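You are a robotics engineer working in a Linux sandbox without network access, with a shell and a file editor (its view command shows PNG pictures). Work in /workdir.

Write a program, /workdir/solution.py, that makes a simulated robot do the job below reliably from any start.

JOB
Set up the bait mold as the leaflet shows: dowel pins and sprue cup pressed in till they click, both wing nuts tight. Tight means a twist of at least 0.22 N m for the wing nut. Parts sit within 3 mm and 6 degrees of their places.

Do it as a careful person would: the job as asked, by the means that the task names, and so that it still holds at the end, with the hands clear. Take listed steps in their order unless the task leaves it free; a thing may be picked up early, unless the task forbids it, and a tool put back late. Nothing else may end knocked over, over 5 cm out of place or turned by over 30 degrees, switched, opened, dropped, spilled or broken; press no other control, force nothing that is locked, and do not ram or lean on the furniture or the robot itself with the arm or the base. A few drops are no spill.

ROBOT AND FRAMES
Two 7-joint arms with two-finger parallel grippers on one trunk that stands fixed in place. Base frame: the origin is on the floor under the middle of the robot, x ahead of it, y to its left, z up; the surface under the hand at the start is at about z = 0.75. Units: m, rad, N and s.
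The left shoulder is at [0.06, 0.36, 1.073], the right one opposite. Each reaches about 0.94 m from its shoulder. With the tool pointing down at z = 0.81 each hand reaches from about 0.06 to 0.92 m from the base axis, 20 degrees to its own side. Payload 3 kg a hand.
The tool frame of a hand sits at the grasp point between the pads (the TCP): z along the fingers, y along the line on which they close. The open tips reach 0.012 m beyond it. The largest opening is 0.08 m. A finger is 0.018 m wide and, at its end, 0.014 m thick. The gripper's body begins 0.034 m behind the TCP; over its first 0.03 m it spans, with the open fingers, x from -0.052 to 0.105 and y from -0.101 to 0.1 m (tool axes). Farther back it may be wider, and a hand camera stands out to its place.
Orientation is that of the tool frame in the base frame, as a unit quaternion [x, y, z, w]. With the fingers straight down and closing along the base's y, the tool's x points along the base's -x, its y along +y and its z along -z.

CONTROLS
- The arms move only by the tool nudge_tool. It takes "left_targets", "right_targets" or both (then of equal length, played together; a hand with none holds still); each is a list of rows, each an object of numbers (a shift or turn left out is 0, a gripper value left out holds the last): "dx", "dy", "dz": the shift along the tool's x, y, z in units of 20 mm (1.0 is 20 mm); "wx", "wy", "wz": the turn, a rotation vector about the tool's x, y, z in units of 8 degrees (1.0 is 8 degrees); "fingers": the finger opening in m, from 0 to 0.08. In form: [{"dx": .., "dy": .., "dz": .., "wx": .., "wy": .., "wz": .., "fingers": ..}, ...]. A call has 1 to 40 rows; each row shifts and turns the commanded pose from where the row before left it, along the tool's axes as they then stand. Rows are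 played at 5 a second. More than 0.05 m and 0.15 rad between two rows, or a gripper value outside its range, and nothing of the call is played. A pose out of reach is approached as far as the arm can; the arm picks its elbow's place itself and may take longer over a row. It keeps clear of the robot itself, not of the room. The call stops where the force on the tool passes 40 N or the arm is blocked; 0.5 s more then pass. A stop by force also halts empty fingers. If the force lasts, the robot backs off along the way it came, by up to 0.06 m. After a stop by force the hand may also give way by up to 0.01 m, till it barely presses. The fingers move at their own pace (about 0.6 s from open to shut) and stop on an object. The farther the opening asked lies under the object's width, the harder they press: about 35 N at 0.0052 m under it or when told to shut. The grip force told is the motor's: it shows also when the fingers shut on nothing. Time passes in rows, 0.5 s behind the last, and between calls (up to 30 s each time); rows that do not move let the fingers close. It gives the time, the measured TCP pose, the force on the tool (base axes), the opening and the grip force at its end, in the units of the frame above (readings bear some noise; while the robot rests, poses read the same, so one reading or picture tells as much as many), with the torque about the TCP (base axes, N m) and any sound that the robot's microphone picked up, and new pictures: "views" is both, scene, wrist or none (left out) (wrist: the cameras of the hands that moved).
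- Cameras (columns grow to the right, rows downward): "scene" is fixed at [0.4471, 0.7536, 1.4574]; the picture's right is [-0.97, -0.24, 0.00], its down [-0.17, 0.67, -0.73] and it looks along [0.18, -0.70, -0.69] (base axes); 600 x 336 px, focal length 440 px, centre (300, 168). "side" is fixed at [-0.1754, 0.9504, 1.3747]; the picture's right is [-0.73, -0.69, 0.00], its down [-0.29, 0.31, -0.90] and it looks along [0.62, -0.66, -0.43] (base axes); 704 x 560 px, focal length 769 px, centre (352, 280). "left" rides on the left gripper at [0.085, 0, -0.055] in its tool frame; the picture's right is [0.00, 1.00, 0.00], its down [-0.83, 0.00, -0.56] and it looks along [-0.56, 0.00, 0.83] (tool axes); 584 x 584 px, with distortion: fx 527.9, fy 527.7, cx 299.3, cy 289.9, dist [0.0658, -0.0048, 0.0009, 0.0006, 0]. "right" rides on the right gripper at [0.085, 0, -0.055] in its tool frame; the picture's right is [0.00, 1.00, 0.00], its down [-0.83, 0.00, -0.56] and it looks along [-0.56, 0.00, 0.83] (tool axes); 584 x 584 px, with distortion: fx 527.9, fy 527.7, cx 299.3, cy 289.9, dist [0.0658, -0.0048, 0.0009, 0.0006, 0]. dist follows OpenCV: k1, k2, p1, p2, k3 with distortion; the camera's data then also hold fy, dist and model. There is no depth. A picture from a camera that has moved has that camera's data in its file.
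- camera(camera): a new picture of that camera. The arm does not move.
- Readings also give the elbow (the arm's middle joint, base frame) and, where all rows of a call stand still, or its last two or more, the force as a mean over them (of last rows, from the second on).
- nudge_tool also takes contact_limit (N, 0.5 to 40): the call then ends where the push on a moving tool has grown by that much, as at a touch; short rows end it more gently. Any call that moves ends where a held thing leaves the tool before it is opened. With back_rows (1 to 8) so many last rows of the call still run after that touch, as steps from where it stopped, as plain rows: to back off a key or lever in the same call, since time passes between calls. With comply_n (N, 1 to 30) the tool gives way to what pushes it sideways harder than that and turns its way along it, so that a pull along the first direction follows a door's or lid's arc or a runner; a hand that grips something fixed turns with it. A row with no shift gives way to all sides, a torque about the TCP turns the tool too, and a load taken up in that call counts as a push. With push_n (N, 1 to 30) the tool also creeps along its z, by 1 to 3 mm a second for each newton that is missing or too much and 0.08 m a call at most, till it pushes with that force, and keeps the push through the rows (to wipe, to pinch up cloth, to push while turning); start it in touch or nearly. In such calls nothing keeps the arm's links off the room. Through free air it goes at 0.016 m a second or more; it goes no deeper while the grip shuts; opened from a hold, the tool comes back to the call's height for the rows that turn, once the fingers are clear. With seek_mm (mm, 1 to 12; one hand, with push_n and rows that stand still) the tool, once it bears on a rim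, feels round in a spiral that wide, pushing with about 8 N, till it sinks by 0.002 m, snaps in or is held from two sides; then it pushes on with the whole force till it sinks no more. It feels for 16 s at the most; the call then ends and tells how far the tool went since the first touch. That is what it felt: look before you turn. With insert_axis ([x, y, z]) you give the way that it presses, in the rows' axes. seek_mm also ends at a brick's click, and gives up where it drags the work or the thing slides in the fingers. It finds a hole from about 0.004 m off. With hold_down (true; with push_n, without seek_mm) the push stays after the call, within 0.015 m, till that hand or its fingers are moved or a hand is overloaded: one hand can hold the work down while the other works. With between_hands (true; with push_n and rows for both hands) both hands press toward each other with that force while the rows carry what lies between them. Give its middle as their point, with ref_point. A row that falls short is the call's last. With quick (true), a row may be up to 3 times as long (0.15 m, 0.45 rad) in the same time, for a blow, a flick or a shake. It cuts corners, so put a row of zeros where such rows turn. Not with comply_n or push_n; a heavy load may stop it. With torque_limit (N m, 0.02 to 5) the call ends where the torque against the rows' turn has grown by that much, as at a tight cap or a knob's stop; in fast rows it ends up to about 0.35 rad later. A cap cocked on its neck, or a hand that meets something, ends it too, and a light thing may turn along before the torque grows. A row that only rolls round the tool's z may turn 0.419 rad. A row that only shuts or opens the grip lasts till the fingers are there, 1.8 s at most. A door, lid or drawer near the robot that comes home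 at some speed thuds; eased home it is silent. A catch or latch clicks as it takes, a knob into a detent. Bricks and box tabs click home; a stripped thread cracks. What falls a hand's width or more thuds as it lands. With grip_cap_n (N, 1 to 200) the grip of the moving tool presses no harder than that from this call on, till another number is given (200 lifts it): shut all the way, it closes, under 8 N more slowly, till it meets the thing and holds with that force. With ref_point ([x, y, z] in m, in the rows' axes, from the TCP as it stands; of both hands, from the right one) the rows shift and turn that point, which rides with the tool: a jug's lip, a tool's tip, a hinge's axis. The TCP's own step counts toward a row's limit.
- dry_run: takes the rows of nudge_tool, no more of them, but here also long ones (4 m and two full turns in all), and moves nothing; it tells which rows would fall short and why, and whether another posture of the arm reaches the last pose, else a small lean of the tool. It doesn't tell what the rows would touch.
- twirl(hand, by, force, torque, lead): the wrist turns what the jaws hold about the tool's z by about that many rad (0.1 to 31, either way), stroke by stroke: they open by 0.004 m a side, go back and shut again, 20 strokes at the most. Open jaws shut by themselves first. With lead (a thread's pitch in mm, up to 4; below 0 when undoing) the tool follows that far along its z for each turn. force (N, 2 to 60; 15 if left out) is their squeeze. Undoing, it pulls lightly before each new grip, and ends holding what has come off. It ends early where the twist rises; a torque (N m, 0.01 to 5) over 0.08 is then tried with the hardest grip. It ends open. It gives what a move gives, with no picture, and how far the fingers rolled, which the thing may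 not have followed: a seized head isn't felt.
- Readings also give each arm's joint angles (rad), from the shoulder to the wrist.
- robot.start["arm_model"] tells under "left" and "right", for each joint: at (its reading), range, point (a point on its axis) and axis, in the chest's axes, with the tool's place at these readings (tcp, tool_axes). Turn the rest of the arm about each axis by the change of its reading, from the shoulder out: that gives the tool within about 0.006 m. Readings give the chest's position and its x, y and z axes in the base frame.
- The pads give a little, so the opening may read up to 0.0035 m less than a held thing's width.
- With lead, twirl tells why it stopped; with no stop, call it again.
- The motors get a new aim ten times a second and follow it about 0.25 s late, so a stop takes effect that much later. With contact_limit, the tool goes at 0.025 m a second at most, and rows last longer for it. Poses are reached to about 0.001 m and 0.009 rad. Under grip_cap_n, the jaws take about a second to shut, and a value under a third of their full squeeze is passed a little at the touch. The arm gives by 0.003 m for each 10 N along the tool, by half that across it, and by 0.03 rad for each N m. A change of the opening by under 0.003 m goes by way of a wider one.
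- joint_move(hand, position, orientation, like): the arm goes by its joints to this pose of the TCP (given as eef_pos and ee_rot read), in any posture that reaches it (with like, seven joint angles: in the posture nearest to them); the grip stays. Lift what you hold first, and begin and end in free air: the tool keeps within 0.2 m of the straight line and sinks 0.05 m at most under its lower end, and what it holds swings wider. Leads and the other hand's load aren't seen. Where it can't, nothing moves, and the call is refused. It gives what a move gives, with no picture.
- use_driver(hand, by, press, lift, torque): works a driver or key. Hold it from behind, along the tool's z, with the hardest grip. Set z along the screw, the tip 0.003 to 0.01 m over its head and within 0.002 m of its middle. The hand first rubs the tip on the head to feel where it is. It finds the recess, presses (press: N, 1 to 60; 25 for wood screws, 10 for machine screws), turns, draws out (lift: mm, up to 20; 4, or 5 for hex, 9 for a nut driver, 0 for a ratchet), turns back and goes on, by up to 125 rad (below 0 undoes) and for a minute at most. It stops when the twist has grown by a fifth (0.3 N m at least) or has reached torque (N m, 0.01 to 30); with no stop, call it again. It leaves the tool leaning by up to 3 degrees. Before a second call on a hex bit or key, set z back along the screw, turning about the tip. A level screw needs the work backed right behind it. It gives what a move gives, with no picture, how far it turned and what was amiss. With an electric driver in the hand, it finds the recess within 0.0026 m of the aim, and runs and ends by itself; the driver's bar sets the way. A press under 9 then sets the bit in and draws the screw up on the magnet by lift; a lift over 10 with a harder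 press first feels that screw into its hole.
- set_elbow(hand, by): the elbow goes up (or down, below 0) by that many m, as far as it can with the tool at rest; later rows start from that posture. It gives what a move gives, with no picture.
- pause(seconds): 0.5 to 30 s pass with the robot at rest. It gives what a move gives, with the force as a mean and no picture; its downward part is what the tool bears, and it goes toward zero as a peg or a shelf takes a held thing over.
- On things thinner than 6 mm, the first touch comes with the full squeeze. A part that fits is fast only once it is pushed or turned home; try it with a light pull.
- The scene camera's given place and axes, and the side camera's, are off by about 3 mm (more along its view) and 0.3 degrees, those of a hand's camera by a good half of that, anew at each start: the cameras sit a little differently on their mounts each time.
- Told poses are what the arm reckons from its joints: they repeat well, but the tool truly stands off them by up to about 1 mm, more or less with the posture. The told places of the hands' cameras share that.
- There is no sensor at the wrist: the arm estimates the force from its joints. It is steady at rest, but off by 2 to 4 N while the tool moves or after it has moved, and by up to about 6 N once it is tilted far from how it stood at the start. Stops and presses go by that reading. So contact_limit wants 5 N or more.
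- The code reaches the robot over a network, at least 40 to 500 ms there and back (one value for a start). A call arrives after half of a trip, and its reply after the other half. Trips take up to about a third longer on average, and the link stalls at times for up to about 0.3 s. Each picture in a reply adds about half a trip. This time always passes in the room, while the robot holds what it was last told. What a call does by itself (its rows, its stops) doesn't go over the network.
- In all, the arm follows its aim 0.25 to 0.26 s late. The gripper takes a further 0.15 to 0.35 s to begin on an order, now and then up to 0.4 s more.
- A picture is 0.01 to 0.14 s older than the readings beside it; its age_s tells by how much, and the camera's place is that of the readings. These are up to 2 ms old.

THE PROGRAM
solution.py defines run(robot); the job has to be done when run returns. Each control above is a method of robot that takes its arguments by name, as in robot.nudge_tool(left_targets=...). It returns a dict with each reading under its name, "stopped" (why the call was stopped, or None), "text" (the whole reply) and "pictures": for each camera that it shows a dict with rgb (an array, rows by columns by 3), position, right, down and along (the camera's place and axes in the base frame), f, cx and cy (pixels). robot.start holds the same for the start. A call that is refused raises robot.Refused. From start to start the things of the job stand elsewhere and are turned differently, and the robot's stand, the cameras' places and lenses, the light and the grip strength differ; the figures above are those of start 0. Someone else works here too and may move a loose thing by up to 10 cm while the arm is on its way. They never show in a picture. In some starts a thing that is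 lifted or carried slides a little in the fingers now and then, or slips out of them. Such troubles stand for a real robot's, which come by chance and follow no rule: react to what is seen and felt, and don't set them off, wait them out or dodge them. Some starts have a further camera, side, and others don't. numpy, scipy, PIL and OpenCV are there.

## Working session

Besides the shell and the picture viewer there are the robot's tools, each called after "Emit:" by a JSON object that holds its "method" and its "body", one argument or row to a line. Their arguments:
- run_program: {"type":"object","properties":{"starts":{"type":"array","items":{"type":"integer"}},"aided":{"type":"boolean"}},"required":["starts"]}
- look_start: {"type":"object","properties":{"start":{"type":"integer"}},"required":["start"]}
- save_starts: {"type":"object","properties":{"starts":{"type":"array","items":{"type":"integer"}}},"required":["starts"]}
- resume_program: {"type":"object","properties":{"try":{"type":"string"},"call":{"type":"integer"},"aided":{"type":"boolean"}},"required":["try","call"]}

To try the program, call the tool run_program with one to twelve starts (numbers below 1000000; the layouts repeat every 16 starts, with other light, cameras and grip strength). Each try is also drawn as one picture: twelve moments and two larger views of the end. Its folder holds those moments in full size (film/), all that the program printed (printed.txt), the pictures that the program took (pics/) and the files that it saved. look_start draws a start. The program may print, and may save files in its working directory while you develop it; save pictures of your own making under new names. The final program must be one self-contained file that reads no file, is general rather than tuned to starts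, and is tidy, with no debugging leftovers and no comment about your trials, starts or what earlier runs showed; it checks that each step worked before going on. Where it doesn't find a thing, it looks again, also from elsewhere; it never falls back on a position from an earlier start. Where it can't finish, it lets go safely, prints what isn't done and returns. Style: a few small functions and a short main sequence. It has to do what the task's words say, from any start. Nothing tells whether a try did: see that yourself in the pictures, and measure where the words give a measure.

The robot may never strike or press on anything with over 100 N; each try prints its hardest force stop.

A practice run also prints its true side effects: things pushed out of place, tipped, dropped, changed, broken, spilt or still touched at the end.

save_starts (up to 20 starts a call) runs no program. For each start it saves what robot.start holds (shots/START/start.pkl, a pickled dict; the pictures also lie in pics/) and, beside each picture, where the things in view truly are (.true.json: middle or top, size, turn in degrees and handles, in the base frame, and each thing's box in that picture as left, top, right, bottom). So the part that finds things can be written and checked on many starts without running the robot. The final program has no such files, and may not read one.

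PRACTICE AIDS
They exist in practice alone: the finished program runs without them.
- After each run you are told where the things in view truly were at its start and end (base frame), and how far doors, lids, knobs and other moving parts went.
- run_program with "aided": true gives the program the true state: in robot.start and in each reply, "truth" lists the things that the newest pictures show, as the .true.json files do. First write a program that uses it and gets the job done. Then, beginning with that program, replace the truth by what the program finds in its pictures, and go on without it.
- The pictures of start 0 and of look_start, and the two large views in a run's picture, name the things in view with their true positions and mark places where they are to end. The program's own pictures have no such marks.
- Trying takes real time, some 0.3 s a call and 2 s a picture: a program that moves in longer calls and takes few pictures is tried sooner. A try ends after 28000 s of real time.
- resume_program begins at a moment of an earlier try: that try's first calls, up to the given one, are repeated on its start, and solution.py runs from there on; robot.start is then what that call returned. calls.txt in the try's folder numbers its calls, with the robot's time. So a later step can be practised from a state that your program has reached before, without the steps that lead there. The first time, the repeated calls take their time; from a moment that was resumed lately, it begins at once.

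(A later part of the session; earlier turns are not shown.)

```bash
cd /workdir && ls && cat build.sh && cat dev/dbg.py && cat dev/x_resume.py && wc -l dev/p*.py
```

```text
build.sh
dev
dev_bak_031
final.py
last.sh
mont.py
pics
runs
shots
solution.py
start0
tab.py
v
cd /workdir; cat dev/p1.py dev/p1b.py dev/p2.py dev/p2b.py dev/p3.py dev/p4.py dev/p5.py dev/p6.py > final.py
if [ "$1" = final ]; then cp final.py solution.py; else cat final.py dev/dbg.py $1 > solution.py; fi
python3 -m pyflakes final.py 2>/dev/null; python3 -c "
import time; t=time.time(); exec(open('final.py').read()); print('loads in %.1fs'%(time.time()-t))"; wc -l final.py


# ======== dev wrapper
import pickle, time, traceback, sys
np.set_printoptions(suppress=True, linewidth=200, precision=1)
LOG = open('log.txt', 'w'); EV = []; G = dict(pic=0, call=0, truth={}, robot=None)
def say(*a): print('%6.1f c%-4d' % (G.get('clock', 0), G['call']), *a, file=LOG, flush=True)
def yaw_(p): return np.degrees(np.arctan2(p[1, 0], p[0, 0]))
def P(p): return '%s t%.0f y%.0f' % (place(p), tilt(p[:3, 2]), yaw_(p))
def M(m): return 'm%.0f/%.2f' % (m.merit, m.share)
class Spy:
    def __init__(s, r): s.r = r; s.start = r.start; s.Refused = r.Refused
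    def __getattr__(s, n):
        def f(**k):
            r = getattr(s.r, n)(**k); G['call'] += 1; G['clock'] = r.get('clock', G.get('clock', 0))
            if r.get('pictures'): G['pic'] += 1; G['truth'] = r.get('truth', [])
            for p in r.get('pictures', {}).values(): p['n'] = G['pic']
            h = 'left' if 'left_targets' in k else 'right'; o = {a: b for a, b in k.items() if 'targets' not in a and a != 'views'}
            if n == 'nudge_tool' and abs(k[h + '_targets'][0].get('wz', 0) - .75) < .02 and k[h + '_targets'][-1] == {} and len(k[h + '_targets']) == 4: o = 'step'
            if n == 'dry_run':
                if 'fall short' in r['text']: say('   dry', h, r['text'][:160].replace('\n', ' '))
            elif n == 'joint_move': say('   JOINT_MOVE', k['hand'], r[k['hand'] + '_joint angles'])
            elif 'out of reach' in r['text']: say('   SHORT', h, r[h + '_eef_pos'], r[h + '_joint angles'], [l[50:170] for l in r['text'].split('\n') if 'out of reach' in l])
            elif r.get('stopped') or r.get('heard') or o:
                say('   ', h[0], o, 'z%.1f' % (1000 * r[h + '_eef_pos'][2]), 'F', r[h + '_force'], 'Tz', r[h + '_torque'][2], 'gap', r[h + '_finger_gap'], r.get('heard', ''), str(r.get('stopped') or '')[:70 if o else 200])
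            return r
        return f
def wrap(owner, name, show):
    f = owner[name] if isinstance(owner, dict) else getattr(owner, name)
    def g(*a, **k):
        t = time.process_time(); r = f(*a, **k); s = show(r, *a, **k); t = time.process_time() - t
        if s is not None: say(name, s, '(%.0fs)' % t if t > 3 else '')
        return r
    owner.__setitem__(name, g) if isinstance(owner, dict) else setattr(owner, name, g)
NAMES = {id(globals()[n]): n for n in 'MOLD TOP PIN CUP NUT THICK_ROD THIN_ROD LEAFLET BOARD'.split()}
_vi = View.__init__
def vi(s, picture, arm=None): _vi(s, picture, arm); s.n = picture.get('n', 0)
View.__init__ = vi
def vs_truth(shape, pose):
    c = moved(pose, (shape.corners.min(0) + shape.corners.max(0)) / 2); T = [t for t in G['truth'] if 'centre' in t and 'board' not in t['name']]
    if not T: return ''
    t = min(T, key=lambda t: norm(np.array(t['centre']) * 1000 - c)); return 'vs %s %s t%.0f' % (t['name'][-6:], c - np.array(t['centre']) * 1000, t['tilt'])
_fit = fit
def fit(shape, start, views, *a, **k):
    m = _fit(shape, start, views, *a, **k); G.setdefault('fits', []).append((m, shape, views, start)); G['fits'] = G['fits'][-60:]
    if len(a) and len(a[0]) == 6 and tuple(a[0][:3]) in ((1, 1, 0.15), (1, 1, 3)): say('check', keep('check', m))
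    return m
def keep(tag, m=None, pose=None):
    for mm, shape, views, start in G['fits'][::-1]:
        if (m is None and pose is None) or mm is m or (pose is not None and abs(mm.pose - pose).max() < 1e-6):
            EV.append(dict(tag=tag, shape=NAMES[id(shape)], pose=mm.pose, start=start, merit=mm.merit, share=mm.share, views=[(v.n, v.arm.name, v.arm.mount, np.packbits(v.clear), v.arm.sag) for v in views]))
            return 'e%d %s %s d%s %s' % (len(EV) - 1, M(mm), P(mm.pose), step_between(start, mm.pose), vs_truth(shape, mm.pose))
    return 'no fit ' + M(best(f[0] for f in G['fits'][-5:]))
g = globals()
wrap(g, 'search', lambda r, w, v, gr, th: ''.join('\n        %s %s %s' % (k.name, M(m), P(m.pose)) for k, m in r) if v else None)
wrap(g, 'second_thoughts', lambda r, k, m, e, v, gr: k.name + ' %dv ' % len(v) + keep('st', r) if G.get('explored') else None)
wrap(g, 'mold_in', lambda r, *a: keep('mold_in', r))
wrap(g, 'nut_on_stud', lambda r, b, *a: keep('nut', pose=b.mold @ r) + ' in mold ' + P(r))
wrap(g, 'measure_load', lambda r, b, arm, v: keep('load', pose=arm.pose @ arm.load.pose) + ' held %s steady %s slid %s' % (place(arm.load.pose), M(G['fits'][-6][0]), M(best(f[0] for f in G['fits'][-5:]))))
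wrap(Bench, 'measure_mold', lambda r, *a: keep('mold'))
wrap(Bench, 'calibrate', lambda r, b, arm: arm.name + ' ' + keep('cal') + ' mount %s' % step_between(np.eye(4), arm.mount))
wrap(Bench, 'explore', lambda r, b: G.update(explored=1) or 'board %s leaflet %s' % (P(b.board), P(b.leaflet[0][1])))
wrap(g, 'choose', lambda r, b, part, *a, **k: '%s -> ' % part.kind.name + ('None' if r is None else '%s gap %.0f open %.0f pick lean %.0f head %.0f; put lean %.0f head %.0f goal %s' % (r.arm.name, r.grip.gap, r.opening, lean_of(part.pose @ r.grip.pose), heading_of(part.pose @ r.grip.pose), lean_of(r.goal @ r.grip.pose), heading_of(r.goal @ r.grip.pose), P(r.goal))))
_best = best
def best(ms):
    ms = list(ms); m = _best(ms)
    if sys._getframe(1).f_code.co_name == 'approach': say('refine', keep('refine', m))
    return m
wrap(g, 'plan_to_drag', lambda r, b, arm, part, w: '%s %s tool %s way %s' % (part.kind.name, P(part.pose), P(r[0]), r[1]))
wrap(g, 'in_the_way', lambda r, *a: r and r.kind.name + ' ' + P(r.pose))
wrap(g, 'pick_up', lambda r, b, plan: 'gap %.1f' % plan.arm.gap)
wrap(g, 'line_up', lambda r, b, arm, goal, h: 'level %.1f off %s' % (r - np.mean(arm.biases, 0)[2] - arm.sag, step_between(arm.pose @ arm.load.pose, raised(b.mold @ goal, h))))
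_install = install
def install(bench, seat, whim):
    say('=====', seat.name)
    try: _install(bench, seat, whim)
    except Trouble as e: say('TROUBLE', e); raise
_run = run
def run(robot):
    try: _run(Spy(robot))
    except Exception: print(traceback.format_exc()[-1500:])
    print('clock', G.get('clock'), 'calls', G['call'], 'pics', G['pic'], 'MB', __import__('resource').getrusage(0).ru_maxrss // 1024); pickle.dump(EV, open('ev.pkl', 'wb'))

# ======== resume test
CASES = {1436.2: (6, (), (688, -98.9, 786.5, 0), (931.1, -67.5, 749.3, -3), {'right': ([[0.9999997947063898, 0.00032222753749176704, 0.0005538561116883323, 1.3924366598468323], [-0.00032064935918348113, 0.9999958954001298, -0.0028471682214294696, -0.36045549944121574], [-0.0005547712743354232, 0.002846990043316734, 0.9999957934294156, 4.9709522507813295], [0.0, 0.0, 0.0, 1.0]], 0.0), 'left': ([[0.9999948048365367, 0.002051141576293293, 0.002486587656008023, 0.3516962478769703], [-0.002055237866511154, 0.9999965334670418, 0.0016459195641882023, 0.7457824859412147], [-0.0024832030221206415, -0.001651021542476011, 0.9999955539054247, 2.9679820152532397], [0.0, 0.0, 0.0, 1.0]], 1.000674842888202)}), 388.7: (1, (), (688, 49.6, 784.6, 0), (958.7, 9.8, 748.2, 9), {'right': ([[0.9999899181542704, -9.003082124206176e-05, 0.004489485969093575, 1.0362866701789533], [0.00010404755172982939, 0.9999951211710195, -0.0031219878707325495, 1.3040159613018847], [-0.0044891829905274105, 0.0031224235153560786, 0.999985048741964, -0.6209399049443182], [0.0, 0.0, 0.0, 1.0]], 0.0), 'left': ([[0.9999976284344071, -0.00205234491583705, 0.0007287015218294725, 2.2340066522323614], [0.002049902567481741, 0.9999923320717194, 0.00333671953090531, 0.332709237324513], [-0.0007355440335632823, -0.0033352178505355536, 0.9999941676314238,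 0.9001385579643105], [0.0, 0.0, 0.0, 1.0]], -0.27334668884577695)}), 1392.3: (7, (1,), (688, 49.6, 784.6, 0), (958.7, 9.8, 748.2, 9), {'right': ([[0.9999899181542704, -9.003082124206176e-05, 0.004489485969093575, 1.0362866701789533], [0.00010404755172982939, 0.9999951211710195, -0.0031219878707325495, 1.3040159613018847], [-0.0044891829905274105, 0.0031224235153560786, 0.999985048741964, -0.6209399049443182], [0.0, 0.0, 0.0, 1.0]], 0.0), 'left': ([[0.9999976284344071, -0.00205234491583705, 0.0007287015218294725, 2.2340066522323614], [0.002049902567481741, 0.9999923320717194, 0.00333671953090531, 0.332709237324513], [-0.0007355440335632823, -0.0033352178505355536, 0.9999941676314238, 0.9001385579643105], [0.0, 0.0, 0.0, 1.0]], -0.27334668884577695)})}
def _run(robot):
    clock = min(CASES, key=lambda c: abs(c - robot.start['clock'])); ns, skip, board, leaf, arms = CASES[clock]
    st = dict(robot.start); st['pictures'] = dict(st.get('pictures', {}))
    for n in ('left', 'right', 'scene'): st['pictures'].update(robot.camera(camera=n)['pictures'])
    if 'arm_model' not in st: st['arm_model'] = MODEL
    robot.start = st
    bench = Bench(robot); G['explored'] = 1
    bench.board = shift(*board[:3]); bench.mold = bench.board.copy(); bench.leaflet = [(LEAFLET, shift(*leaf[:3]) @ turn(z=leaf[3]))]
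    for arm in bench.arms:
        arm.mount, arm.sag = np.array(arms[arm.name][0]), arms[arm.name][1]; arm.aim = arm.pose
        if norm(place(arm.aim) - place(arm.home)) > 50: bench.lost = place(arm.pose); bench.working = arm
    bench.seated = {s: shift(*s.spot) for j, s in enumerate(SEATS[:ns]) if j not in skip}
    seat = SEATS[ns]
    for n in range(4):
        try:
            empty_hands(bench)
            (bring if seat.kind is WING_NUT else install)(bench, seat, 2 * n); print('done', seat.name); break
        except Trouble as e: print(e); say('TROUBLE', e)
    park(bench)
MODEL = {'left': {'point': [[0.06, 0.36, 0.0], [0.06, 0.36, 0.0], [-0.1303, 0.3676, 0.2522], [-0.0645, 0.3646, 0.3019], [0.32, 0.3479, 0.2236], [0.32, 0.3479, 0.2236], [0.4077, 0.3446, 0.1164]]}, 'right': {'point': [[0.06, -0.36, 0.0], [0.06, -0.36, 0.0], [0.1962, -0.3008, 0.279], [0.2598, -0.2653, 0.2403], [0.5961, -0.0828, 0.1518], [0.5961, -0.0828, 0.1518], [0.673, -0.04, 0.0448]]}}
  134 dev/p1.py
   79 dev/p1b.py
  242 dev/p2.py
  207 dev/p2b.py
  204 dev/p3.py
  191 dev/p4.py
  154 dev/p5.py
  417 dev/p6.py
    8 dev/picsat.py
   39 dev/plan.py
 1675 total
```

```bash
cd /workdir && python3 - <<'E'
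s=open('dev/dbg.py').read()
s=s.replace("            if n == 'dry_run':","            if n == 'camera': pass\n            elif n == 'dry_run':")
open('dev/dbg.py','w').write(s)
E
bash build.sh dev/x_resume.py; cat dev/p1.py dev/p1b.py dev/p2.py
```

```text
loads in 1.1s
1628 final.py
"""Sets up the bait mold: dowel pins, core rods, top, wing nuts, sprue cup.

Things are found by matching the edges of their shapes to the hand cameras' pictures.
Lengths are in mm and angles in degrees; a pose is a 4 x 4 matrix in the base frame.
"""
import collections
import contextlib
import copy
import functools
import itertools

import cv2
import numpy as np
from numpy.linalg import inv, norm
from scipy.spatial import ConvexHull
from scipy.spatial.transform import Rotation


class Trouble(Exception):
    """A step did not work."""


# ---------------------------------------------------------------- geometry

def shift(x=0.0, y=0.0, z=0.0):
    pose = np.eye(4)
    pose[:3, 3] = x, y, z
    return pose


def turn(x=0.0, y=0.0, z=0.0):
    """The pose that turns by the rotation vector (x, y, z)."""
    pose = np.eye(4)
    pose[:3, :3] = cv2.Rodrigues(np.radians([x, y, z]))[0]
    return pose


def place(pose):
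    return pose[..., :3, 3]


def rotation_vector(pose):
    return Rotation.from_matrix(pose[:3, :3]).as_rotvec(degrees=True)


def moved(pose, points):
    return np.asarray(points, float) @ pose[:3, :3].T + place(pose)


def stepped(pose, step):
    """The pose shifted by step[:3] and turned about its own origin by step[3:], in base axes."""
    return shift(*(place(pose) + step[:3])) @ turn(*step[3:]) @ shift(*-place(pose)) @ pose


def step_between(first, second):
    return np.r_[place(second) - place(first), rotation_vector(second @ inv(first))]


def tilt(direction):
    """The angle between a unit vector and the vertical."""
    return np.degrees(np.arccos(np.clip(direction[..., 2], -1, 1)))


def box(xs, ys, zs):
    return np.array(list(itertools.product(xs, ys, zs)), float)


def circle(x, y, z, radius, sides=24):
    angles = np.linspace(0, 2 * np.pi, sides + 1)
    return np.c_[x + radius * np.cos(angles), y + radius * np.sin(angles), z + 0 * angles]


def lathe(*profile, x=0, y=0):
    """The corners of a body turned about z from (radius, height) pairs."""
    return np.vstack([circle(x, y, z, radius)[1:] for radius, z in profile])


def crossing(planes, origins, directions):
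    """Where rays enter and leave a convex solid, in lengths of their directions."""
    outside = origins @ planes[:, :3].T + planes[:, 3]
    rate = directions @ planes[:, :3].T
    along = -outside / np.where(abs(rate) < 1e-9, 1e-9, rate)
    entering = rate <= -1e-9
    return np.where(entering, along, -np.inf).max(-1), np.where(entering, np.inf, along).min(-1)


class Shape:
    """A body of convex solids. Marks are lines on its faces, as (corners, face normal)."""

    def __init__(self, solids, marks=(), spacing=1.5):
        self.solids = solids
        self.corners = np.vstack(solids)
        hulls = [ConvexHull(solid) for solid in solids]
        self.planes = [np.unique(hull.equations.round(5), axis=0) for hull in hulls]
        edges = [(a, b, up, up, True) for line, up in marks for a, b in zip(line, line[1:])]
        for hull in hulls:
            normals = hull.equations[:, :3]
            for (face, corner), other in np.ndenumerate(hull.neighbors):
                bend = normals[face] @ normals[other]
                if face < other and bend < 0.9999:
                    ends = hull.points[np.delete(hull.simplices[face], corner)]
                    edges.append((*ends, normals[face], normals[other], bend < 0.8))
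        samples = []
        for a, b, first, second, sharp in edges:
            run = np.subtract(b, a)
            count = int(norm(run) / spacing) + 1
            samples += [[*(a + run * (i + 0.5) / count), *run / count, *first, *second, sharp]
                        for i in range(count)]
        self.points, self.runs, self.first, self.second, sharp = np.hsplit(np.array(samples), [3, 6, 9, 12])
        self.sharp = sharp[:, 0] > 0

    def skin(self, spacing):
        """Points all over the surface."""
        points = []
        for solid in self.solids:
            for corners in solid[ConvexHull(solid).simplices]:
                sides = norm(np.roll(corners, 1, 0) - np.roll(corners, 2, 0), axis=1)
                a, b, c = corners[np.argsort(-sides)]
                for share in np.linspace(0, 1, int(norm(a - c) / spacing) + 2):
                    ends = np.array([a, b]) * (1 - share) + c * share
                    points.append(np.linspace(*ends, int(norm(ends[1] - ends[0]) / spacing) + 2))
        return np.unique(np.vstack(points).round(1), axis=0)

    def outline(self, eye):
        """The pieces of edge that show from a point: their middles and their runs."""
        sight = self.points - eye
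        first, second = (sight * self.first).sum(1) < 0, (sight * self.second).sum(1) < 0
        shown = np.flatnonzero((first != second) | (self.sharp & first))
        for planes in self.planes if len(self.planes) > 1 else ():
            enter, leave = crossing(planes + [0, 0, 0, 0.05], eye, sight[shown])
            shown = shown[enter >= np.minimum(leave, 1)]
        return self.points[shown], self.runs[shown]


# ---------------------------------------------------------------- the things

UP, DOWN = (0, 0, 1), (0, 0, -1)


def hole(x, y, z, radius, facing=UP):
    return circle(x, y, z, radius), facing


def wing(side):
    profile = [(7.7, 2.5), (13.3, 4.6), (18.9, 12), (19.4, 14.3), (18.5, 19), (16.5, 21), (11.5, 20), (6.5, 10.8)]
    return np.array([(side * x, y, z) for x, z in profile for y in (-1.75, 1.75)])


def rod(collar, shaft):
    """A core rod along x, with the middle of its handle at the origin."""
    tip = 69.3
    sections = [((7.6, -10.5), (7.6, 10.8)), ((collar, 20.2), (collar, 24)),
                ((shaft, 10.5), (shaft, tip - shaft), (0.7 * shaft, tip - 0.3 * shaft), (0.2 * shaft, tip))]
    return Shape([moved(turn(y=90), lathe(*section)) for section in sections], spacing=2)


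def groove(xs, ys):
    return box(xs, ys, (0,))[[0, 1, 3, 2, 0]], UP


DOWELS, STUDS, SPRUE = ((23, -80), (23, 80)), ((-8, -80), (-8, 80)), (24, 0)
STUD_PAIR = Shape([lathe((3.9, 0), (3.9, 26), x=x, y=y) for x, y in STUDS])
MOLD = Shape([box((-34.8, 34.8), (-94.8, 94.8), (-19, 0))] + STUD_PAIR.solids,
             [hole(x, y, 0, 4.9) for x, y in DOWELS] + [groove((26.9, 31.2), (-54, 54))]
             + [(box((-19, 16), (y + side * half,), (0,)), UP)
                for y, half in ((-51, 7.2), (-17, 5.7), (17, 5.7), (51, 7.2)) for side in (-1, 1)], spacing=3)
TOP = Shape([box((-34.8, 34.8), (-94.8, 94.8), (0, 14)), box((-14.5, -1.8), (-24.8, 24.8), (14, 35.3))],
            [hole(x, y, 14, 4.9) for x, y in DOWELS] + [hole(x, y, 14, 4.4) for x, y in STUDS]
            + [hole(*SPRUE, 14, 5.9)], spacing=3)
PIN = Shape([lathe((3.85, -12.5), (4.85, -11.5), (4.85, 11.5), (3.85, 12.5))])
CUP = Shape([lathe((5.8, 0), (5.8, 10)), lathe((9.8, 10), (11.5, 28))], [hole(0, 0, 28, 3.9)])
NUT = Shape([lathe((8.4, 0), (6.85, 11)), wing(1), wing(-1)], [hole(0, 0, 11, 4.25), hole(0, 0, 0, 4.25, DOWN)])
THICK_ROD, THIN_ROD = rod(8.2, 5.5), rod(6.8, 4)
ROD_HANDLE = Shape(THIN_ROD.solids[:1])
LEAFLET = Shape([np.vstack([box((0, 193), (-210, 210), (0,)), box((193,), (-210, 210), (265,))])], spacing=10)


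def blocks(*sizes):
    """Blocks that stand on the work board, each as (x, y, half length, half width, top)."""
    return Shape([box((x - long, x + long), (y - wide, y + wide), (-26, top)) for x, y, long, wide, top in sizes],
                 spacing=10)


# The work board and what is fixed to it, in the frame that the mold has at its place on the board.
TABLE_LEVEL, BOARD_LEVEL = -36.3, -26.3
BOARD = Shape([box((-100, 190), (-310, 310), (TABLE_LEVEL, BOARD_LEVEL))], spacing=10)
PLATE = blocks((3.5, 0, 44, 112, -18.5))
PADS = blocks((-50, -235, 10, 10, -18), (-50, -180, 10, 10, -18), (105, -190, 10, 10, -17),
              (20, -255, 2.5, 2.5, -20.5), (20, -185, 2.5, 2.5, -20.5))
# The rods' near rail is drawn thin where it passes between their handles and collars.
RACKS = blocks((140, -68, 40, 3, -18), (140, 68, 40, 3, -18), (-13, 212, 1.2, 90, -14.3), (30, 212, 4, 90, -14.3),
               *[(-13, y, 4, 6, -14.3) for y in (128, 296)],
               *[(x, y, 4, 12.5, -11.3) for x in (-13, 30) for y in (168, 212, 256)])


def fingers(closed, opened):
    """The room that the fingers take up between two openings, in the tool frame."""
    finger = np.vstack([box((-9, 9), (closed / 2, opened / 2 + 14), (12,)),
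                        box((-11, 11), (closed / 2, opened / 2 + 27), (-34,))])
    return Shape([finger, finger * [1, -1, 1]], spacing=50)


# The gripper's body, its camera and the wrist, with some room to spare.
WRIST = Shape([box((-34, 34), (-107, 107), (-110, -30)), box((-56, 0), (-33, 33), (-90, -45)),
               box((0, 117), (-33, 33), (-92, -48)), lathe((62, -96), (62, -290))], spacing=50)


@functools.cache
def hand_points(closed, opened):
    fine = WRIST.skin(6)
    return np.vstack([fingers(closed, opened).skin(3.5), fine[fine[:, 2] > -60], WRIST.skin(13)])


# ---------------------------------------------------------------- seeing

class View:
    """A picture without distortion. An arm's picture follows that arm's calibration."""

    def __init__(self, picture, arm=None):
        self.arm = arm
        self.focal = np.array([picture["f"], picture.get("fy", picture["f"])])
        self.centre = np.array([picture["cx"], picture["cy"]])
        self.told = shift(*1000 * np.array(picture["position"]))
        axes = np.transpose([picture["right"], picture["down"], picture["along"]])
        self.told[:3, :3] = Rotation.from_matrix(axes).as_matrix()
        matrix = np.vstack([np.c_[np.diag(self.focal), self.centre], [0, 0, 1]])
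        dist = np.array(picture.get("dist", np.zeros(5)), float)
        rgb = picture["rgb"].astype(np.float32)
        self.rgb = cv2.GaussianBlur(cv2.undistort(rgb, matrix, dist), (0, 0), 0.7)
        whole = (cv2.undistort(np.ones(rgb.shape[:2], np.float32), matrix, dist) > 0.99).astype(np.uint8)
        self.clear = cv2.erode(whole, np.ones((7, 7)), borderValue=0)
        self.edges = self.edge_field()

    def edge_field(self):
        """Per pixel, how surely an edge runs there (0 to 1), as a vector at twice its normal's angle."""
        fine, coarse = (cv2.GaussianBlur(self.rgb, (0, 0), width) for width in (0.8, 3))
        gx, gy, cx, cy = (cv2.Sobel(image, -1, i, 1 - i) / 8 for image in (fine, coarse) for i in (1, 0))
        xx, yy, xy = (gx * gx).sum(2), (gy * gy).sum(2), (gx * gy).sum(2)
        grain = GRAIN * np.percentile(xx + yy, 25) + (TEXTURE * (fine.sum(2) + 30)) ** 2
        crisp = np.clip(3 - 3.2 * (gx * cx + gy * cy).sum(2) / (xx + yy + 1e-6), 0, 1)  # shadows are soft
        return np.dstack([xx - yy, 2 * xy]) * (crisp / (xx + yy + grain))[..., None]

    @property
    def pose(self):
        return shift(z=self.arm.sag) @ self.told @ self.arm.mount if self.arm else self.told

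    def project(self, points, shifts=None):
        """The points' pixels; with shifts, one set of them for each."""
        pose = self.pose
        seen = np.moveaxis((points - place(pose)) @ pose[:3, :3], -1, 0)
        if shifts is not None:
            seen = [along + offsets[:, None] for along, offsets in zip(seen, (shifts @ pose[:3, :3]).T)]
        depth = np.maximum(seen[2], 5)
        return np.stack([seen[i] / depth * self.focal[i] + self.centre[i] for i in (0, 1)], -1)

    def zoom(self, point):
        """Pixels for each mm at a point."""
        return self.focal[0] / norm(point - place(self.pose))

    def sample(self, image, pixels):
        flat = pixels.reshape(len(pixels), -1, 2).astype(np.float32)
        return cv2.remap(image, flat, None, cv2.INTER_LINEAR).reshape(pixels.shape[:-1] + image.shape[2:])

    def shows(self, points):
        return self.sample(self.clear, self.project(points)) > 0

    def cover(self, shape, pose, margin=3):
        """A picture that is 1 where the shape shows, or within the margin of it."""
        covered = np.zeros_like(self.clear)
        for solid in shape.solids:
            cv2.fillConvexPoly(covered, cv2.convexHull(self.project(moved(pose, solid)).astype(np.int32)), 1)
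        return cv2.dilate(covered, np.ones((2 * margin + 1,) * 2))

    def trace(self, shape, pose, margin=4):
        """A picture that is 1 along the shape's edges."""
        traced = np.zeros_like(self.clear)
        points, runs = shape.outline(moved(inv(pose), place(self.pose)))
        ends = self.project(moved(pose, np.stack([points - runs / 2, points + runs / 2], 1)))
        return cv2.polylines(traced, list(ends.astype(np.int32)), False, 1, 2 * margin + 1)

    def outline(self, shape, pose, most=400):
        """The shape's edge in this picture: its points, their pixels, normals and lengths in pixels."""
        points, runs = shape.outline(moved(inv(pose), place(self.pose)))
        every = len(points) // most + 1
        points, runs = moved(pose, points[::every]), runs[::every] @ pose[:3, :3].T
        pixels = self.project(points)
        runs = self.project(points + runs / 2) - self.project(points - runs / 2)
        lengths = norm(runs, axis=1) + 1e-9
        return points, pixels, runs[:, ::-1] * [1, -1] / lengths[:, None], lengths * every

    def without(self, covered):
        """This view with the covered pixels left out."""
        view = copy.copy(self)
        view.clear = self.clear * (covered == 0)
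        return view

    @functools.lru_cache(12)
    def blurred(self, width):
        field = cv2.GaussianBlur(self.edges * self.clear[..., None], (0, 0), width) * max(1, width / 2)
        return np.dstack([field, self.clear]).astype(np.float32, copy=False)

    def agreement(self, pixels, normals, lengths, width=1.5):
        """For each set of pixels, how much edge with these normals lies at or near them."""
        weights = np.c_[doubled(normals), np.full(len(normals), -0.15)] * lengths[:, None]
        return np.einsum("ijk,jk->i", self.sample(self.blurred(width), pixels), weights.astype(np.float32))

    def nearest_edges(self, pixels, normals, reach):
        """How far along each normal the picture has an edge, and how surely."""
        steps = np.arange(-reach - 1, reach + 1.1, 0.5)
        line = pixels[:, None] + steps[:, None] * normals[:, None]
        sideways = normals[:, None, ::-1] * [1, -1]
        colours = sum(self.sample(self.rgb, line + side * sideways) for side in (-1.5, 0, 1.5)) / 3
        slopes = norm(colours[:, 2:] - colours[:, :-2], axis=2)
        peaks = (slopes[:, 1:-1] > slopes[:, :-2]) & (slopes[:, 1:-1] >= slopes[:, 2:])
        sure = np.maximum((self.sample(self.edges, line[:, 2:-2]) * doubled(normals)[:, None]).sum(2), 0)
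        merit = peaks * sure * slopes[:, 1:-1] ** 0.3 * np.exp(-(steps[2:-2] / reach) ** 2)
        rows, best = np.arange(len(pixels)), merit.argmax(1)
        before, peak, after = (slopes[rows, best + i] for i in range(3))
        between = 0.25 * (after - before) / np.maximum(2 * peak - before - after, 1e-6)
        return steps[best + 2] + np.clip(between, -0.25, 0.25), (peaks * sure)[rows, best]

    def misfit(self, shape, pose, reach):
        """For each piece of the shape's edge: how far it lies off the picture's, how surely, its length,
        its normal, whether it is in sight, and how a step of the pose would move it."""
        points, pixels, normals, lengths = self.outline(shape, pose)
        slide = np.zeros(2)
        if reach > 5:
            slides = square_grid(reach, 2)
            slide = slides[self.agreement(pixels + slides[:, None], normals, lengths).argmax()]
        off, sure = self.nearest_edges(pixels + slide, normals, min(reach, 5))
        clear = self.sample(self.clear, pixels + slide)
        camera = self.pose
        depth = (points - place(camera)) @ camera[:3, 2]
        push = np.c_[normals * self.focal, -((pixels - self.centre) * normals).sum(1)] @ camera[:3, :3].T
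        push /= np.maximum(depth, 5)[:, None]
        rate = np.c_[push, np.radians(np.cross(points - place(pose), push))]
        return off + normals @ slide, sure * clear, lengths, normals, clear, rate


GRAIN, TEXTURE = 10, 0.008


def square_grid(reach, step):
    steps = step * np.arange(-(reach // step), reach // step + 1)
    return np.stack(np.meshgrid(steps, steps), -1).reshape(-1, 2)


def doubled(normals):
    return np.c_[normals[:, 0] ** 2 - normals[:, 1] ** 2, 2 * normals[:, 0] * normals[:, 1]]


def step_map(pose, origin):
    """The matrix that turns a step in a pose's own axes into one about an origin, in base axes."""
    axes = pose[:3, :3]
    lever = np.radians(np.cross(axes.T, origin - place(pose)).T)
    return np.block([[axes, lever], [np.zeros((3, 3)), axes]])


# merit: the length of edge, in pixels, that the pictures bear out beyond chance and in all directions
# share: the part of the edge in sight that they bear out
Match = collections.namedtuple("Match", "pose merit share")


def fit(shape, start, views, slack, reaches=(6, 4, 2.5, 2), axes=np.eye(4), sway=0.4, unseen=0.07, calibrate=None):
    """The pose at which the shape's edges best lie on the pictures' edges.

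    slack tells how far the start may be off along and about the given axes, and sway how far each
    camera may be off its told place. unseen is the merit lost for each pixel of edge that is out of
    sight. With calibrate (an arm), that arm's camera mount is fitted too.
    """
    count = len(views)
    sways = np.outer(np.broadcast_to(sway, count), [1, 1, 1, 0.2, 0.2, 0.2])
    stiffness = np.r_[slack, 1.7, 1.7, 1.7, 0.2, 0.2, 0.2, sways.ravel()] ** -2.0
    frame, state = np.kron(np.eye(2), axes[:3, :3]), np.zeros(12 + 6 * count)
    pose = start
    for reach in reaches:
        found = [view.misfit(shape, stepped(pose, own), reach) for view, own in zip(views, state[12:].reshape(-1, 6))]
        off, sure, lengths, normals, clear, rate = (np.concatenate(column) for column in zip(*found))
        owner = np.repeat(np.arange(count), [len(each[0]) for each in found])
        rates = np.zeros((len(off), len(state)))
        for i, view in enumerate(views):
            mount = -step_map(view.pose, place(pose)) * bool(calibrate)
            rates[owner == i] = rate[owner == i] @ np.c_[frame, mount, np.kron(np.eye(count)[i], np.eye(6))]
        step, spread = np.zeros(len(state)), 0.25 * min(reach, 5)
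        for width in np.geomspace(reach, spread, 5):
            weights = sure * np.minimum(lengths, 12) / 8 / (1 + ((off - rates @ step) / width) ** 2)
            pull = rates.T * weights / spread ** 2
            step = np.linalg.solve(pull @ rates + np.diag(stiffness), pull @ off - stiffness * state)
        state += step
        pose = stepped(start, frame @ state[:6])
        if calibrate:
            calibrate.mount = stepped(np.eye(4), state[6:12])
    borne = sure * np.exp(-((off - rates @ step) / 1.2) ** 2)
    evidence = np.where(clear, lengths * (borne - 0.2), -unseen * np.minimum(lengths, 3))
    weak, strong = np.linalg.eigvalsh([(normals.T * evidence * (owner == i)) @ normals for i in range(count)]).T
    merit = 2 * np.where(weak > 0, np.sqrt(abs(weak * strong)), weak).sum()
    return Match(pose, merit, borne @ lengths / max(clear @ lengths, 1))


class Relief:
    """The height of whatever stands at each spot around the mold."""
    CELL, CELLS = 2, (480, 620)

    def __init__(self, mold, level=TABLE_LEVEL):
        self.origin = place(mold)[:2] - [380, 620]
        self.front = place(mold)[0] - 195  # nothing is looked for beyond the table's front edge
        self.heights = np.full(self.CELLS, place(mold)[2] + level, np.float32)

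    def cells(self, points):
        return np.clip(np.rint((points[..., :2] - self.origin) / self.CELL).astype(int), 0, np.subtract(self.CELLS, 1))

    def spots(self):
        return np.moveaxis(np.indices(self.CELLS), 0, -1) * self.CELL + self.origin

    def at(self, points):
        cells = self.cells(points)
        return self.heights[cells[..., 0], cells[..., 1]]

    def plus(self, things):
        relief = copy.copy(self)
        relief.heights = self.heights.copy()
        for shape, pose in things:
            back = inv(pose)
            for solid, planes in zip(shape.solids, shape.planes):
                cells = self.cells(moved(pose, solid))
                window = tuple(slice(low, high + 1) for low, high in zip(cells.min(0), cells.max(0)))
                spots = np.moveaxis(np.mgrid[window], 0, -1) * self.CELL + self.origin
                enter, leave = crossing(planes, moved(back, np.insert(spots, 2, 2000, -1)), -back[:3, 2])
                relief.heights[window] = np.maximum(relief.heights[window], np.where(enter < leave, 2000 - enter, 0))
        return relief

    def widened(self, margin):
        relief = copy.copy(self)
        disc = cv2.getStructuringElement(cv2.MORPH_ELLIPSE, (2 * round(margin / self.CELL) + 1,) * 2)
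        relief.heights = cv2.dilate(self.heights, disc)
        return relief


def scan(shape, turns, spots, views, ground, blur):
    """For each turn of the shape, where among the spots (x, y) it best rests on the ground; best first."""
    found = []
    for turned in turns:
        low = moved(turned, shape.points[::len(shape.points) // 150 + 1])
        low = low[low[:, 2] < low[:, 2].min() + 11]
        places = np.c_[spots, (ground.at(spots[:, None] + low[:, :2]) - low[:, 2]).max(1)]
        middle = places.mean(0)
        scores = np.zeros(len(spots))
        for view in views:
            points, _, normals, lengths = view.outline(shape, shift(*middle) @ turned, most=60)
            width = 1.25 ** round(np.log(np.clip(blur * view.zoom(middle), 1.2, 12)) / np.log(1.25))
            scores += view.agreement(view.project(points, places - middle), normals, lengths, width)
        found.append((scores.max(), shift(*places[scores.argmax()]) @ turned))
    return sorted(found, key=lambda each: -each[0])
```

Emit:
{"method": "resume_program", "body": {
  "try": "031_start107",
  "call": 136,
  "aided": true
}}

```text
start 107: the program ran to its end; ended at 577 s after 39 calls; force stops 0; side effects: none; picture: runs/033_start107/film.png
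truly, at the start (base frame, m): thick core rod middle [0.688, 0.284, 0.777], turned -90.0 degrees; thin core rod middle [0.688, 0.328, 0.776], turned -90.0 degrees; thin core rod middle [0.688, 0.196, 0.776], turned -90.0 degrees; thick core rod middle [0.688, 0.24, 0.777], turned -90.0 degrees; mold top middle [0.838, 0.208, 0.782], turned 80.0 degrees; dowel pin middle [0.887, -0.039, 0.762], turned -137.0 degrees; dowel pin middle [0.565, -0.111, 0.762], turned 125.0 degrees; wing nut middle [0.711, -0.281, 0.761], turned 8.0 degrees; wing nut middle [0.594, 0.027, 0.771], turned 154.0 degrees; sprue cup middle [0.542, -0.057, 0.764], turned 57.0 degrees; bait mold middle [0.691, 0.05, 0.786], turned -90.0 degrees; mold work board middle [0.733, 0.05, 0.762], turned -90.0 degrees
truly, at the end (base frame, m): thick core rod middle [0.688, 0.284, 0.777], turned -90.0 degrees; thin core rod middle [0.688, 0.328, 0.776], turned -90.0 degrees; thin core rod middle [0.688, 0.196, 0.776], turned -90.0 degrees; thick core rod middle [0.688, 0.24, 0.777], turned -90.0 degrees; mold top middle [0.838, 0.208, 0.782], turned 80.0 degrees; dowel pin middle [0.711, 0.13, 0.785], turned 118.0 degrees; dowel pin middle [0.711, -0.03, 0.785], turned -133.0 degrees; wing nut middle [0.711, -0.281, 0.761], turned 8.0 degrees; wing nut middle [0.594, 0.027, 0.771], turned 154.0 degrees; sprue cup middle [0.542, -0.057, 0.764], turned 57.0 degrees
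done left dowel pin
clock 576.7 calls 39 pics 17 MB 262
```

Emit:
{"method": "resume_program", "body": {
  "try": "031_start107",
  "call": 405,
  "aided": true
}}

```text
start 107: the program ran to its end; ended at 1740 s after 80 calls; force stops 0; side effects: none; picture: runs/034_start107/film.png
truly, at the start (base frame, m): thick core rod middle [0.688, 0.284, 0.777], turned -90.0 degrees; thin core rod middle [0.688, 0.328, 0.776], turned -90.0 degrees; thin core rod middle [0.688, 0.196, 0.776], turned -90.0 degrees; thick core rod middle [0.688, 0.24, 0.777], turned -90.0 degrees; mold top middle [0.838, 0.208, 0.782], turned 80.0 degrees; dowel pin middle [0.887, -0.039, 0.762], turned -137.0 degrees; dowel pin middle [0.565, -0.111, 0.762], turned 125.0 degrees; wing nut middle [0.711, -0.281, 0.761], turned 8.0 degrees; wing nut middle [0.594, 0.027, 0.771], turned 154.0 degrees; sprue cup middle [0.542, -0.057, 0.764], turned 57.0 degrees; bait mold middle [0.691, 0.05, 0.786], turned -90.0 degrees; mold work board middle [0.733, 0.05, 0.762], turned -90.0 degrees
truly, at the end (base frame, m): thick core rod middle [0.668, 0.101, 0.786], turned -90.0 degrees; thin core rod middle [0.668, 0.067, 0.786], turned -89.0 degrees; thin core rod middle [0.668, 0.033, 0.786], turned -90.0 degrees; thick core rod middle [0.668, -0.001, 0.786], turned -91.0 degrees; mold top middle [0.688, 0.05, 0.804], turned -90.0 degrees; dowel pin middle [0.745, -0.018, 0.77], turned 12.0 degrees; dowel pin middle [0.711, -0.03, 0.785], turned -133.0 degrees; wing nut middle [0.711, -0.281, 0.761], turned 8.0 degrees; wing nut middle [0.68, -0.03, 0.818], turned 105.0 degrees; sprue cup middle [0.542, -0.057, 0.764], turned 57.0 degrees
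done right wing nut
clock 1740.0 calls 80 pics 23 MB 268
```

Emit:
{"method": "resume_program", "body": {
  "try": "031_start113",
  "call": 528,
  "aided": true
}}

```text
start 113: the program ran to its end; ended at 1533 s after 34 calls; force stops 0; side effects: none; picture: runs/035_start113/film.png
truly, at the start (base frame, m): thick core rod middle [0.688, 0.134, 0.777], turned -90.0 degrees; thin core rod middle [0.688, 0.178, 0.776], turned -90.0 degrees; thin core rod middle [0.688, 0.046, 0.776], turned -90.0 degrees; thick core rod middle [0.688, 0.09, 0.777], turned -90.0 degrees; mold top middle [0.828, -0.1, 0.786], turned -90.0 degrees; dowel pin middle [0.613, -0.291, 0.772], turned -112.0 degrees; dowel pin middle [0.789, -0.376, 0.772], turned 75.0 degrees; wing nut middle [0.566, -0.052, 0.757], turned 108.0 degrees; wing nut middle [0.569, -0.153, 0.761], turned 87.0 degrees; sprue cup middle [0.579, -0.083, 0.764], turned -143.0 degrees; bait mold middle [0.691, -0.1, 0.786], turned -90.0 degrees; mold work board middle [0.733, -0.1, 0.762], turned -90.0 degrees
truly, at the end (base frame, m): thick core rod middle [0.669, -0.049, 0.786], turned -90.0 degrees; thin core rod middle [0.669, -0.083, 0.786], turned -90.0 degrees; thin core rod middle [0.669, -0.117, 0.786], turned -91.0 degrees; thick core rod middle [0.669, -0.15, 0.786], turned 90.0 degrees; mold top middle [0.689, -0.099, 0.804], turned -90.0 degrees; dowel pin middle [0.711, -0.18, 0.785], turned 89.0 degrees; dowel pin middle [0.711, -0.02, 0.785], turned 151.0 degrees; wing nut middle [0.566, -0.052, 0.757], turned 108.0 degrees; wing nut middle [0.569, -0.153, 0.761], turned 87.0 degrees; sprue cup middle [0.579, -0.083, 0.764], turned -143.0 degrees
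done mold top
clock 1532.8 calls 34 pics 13 MB 268
```

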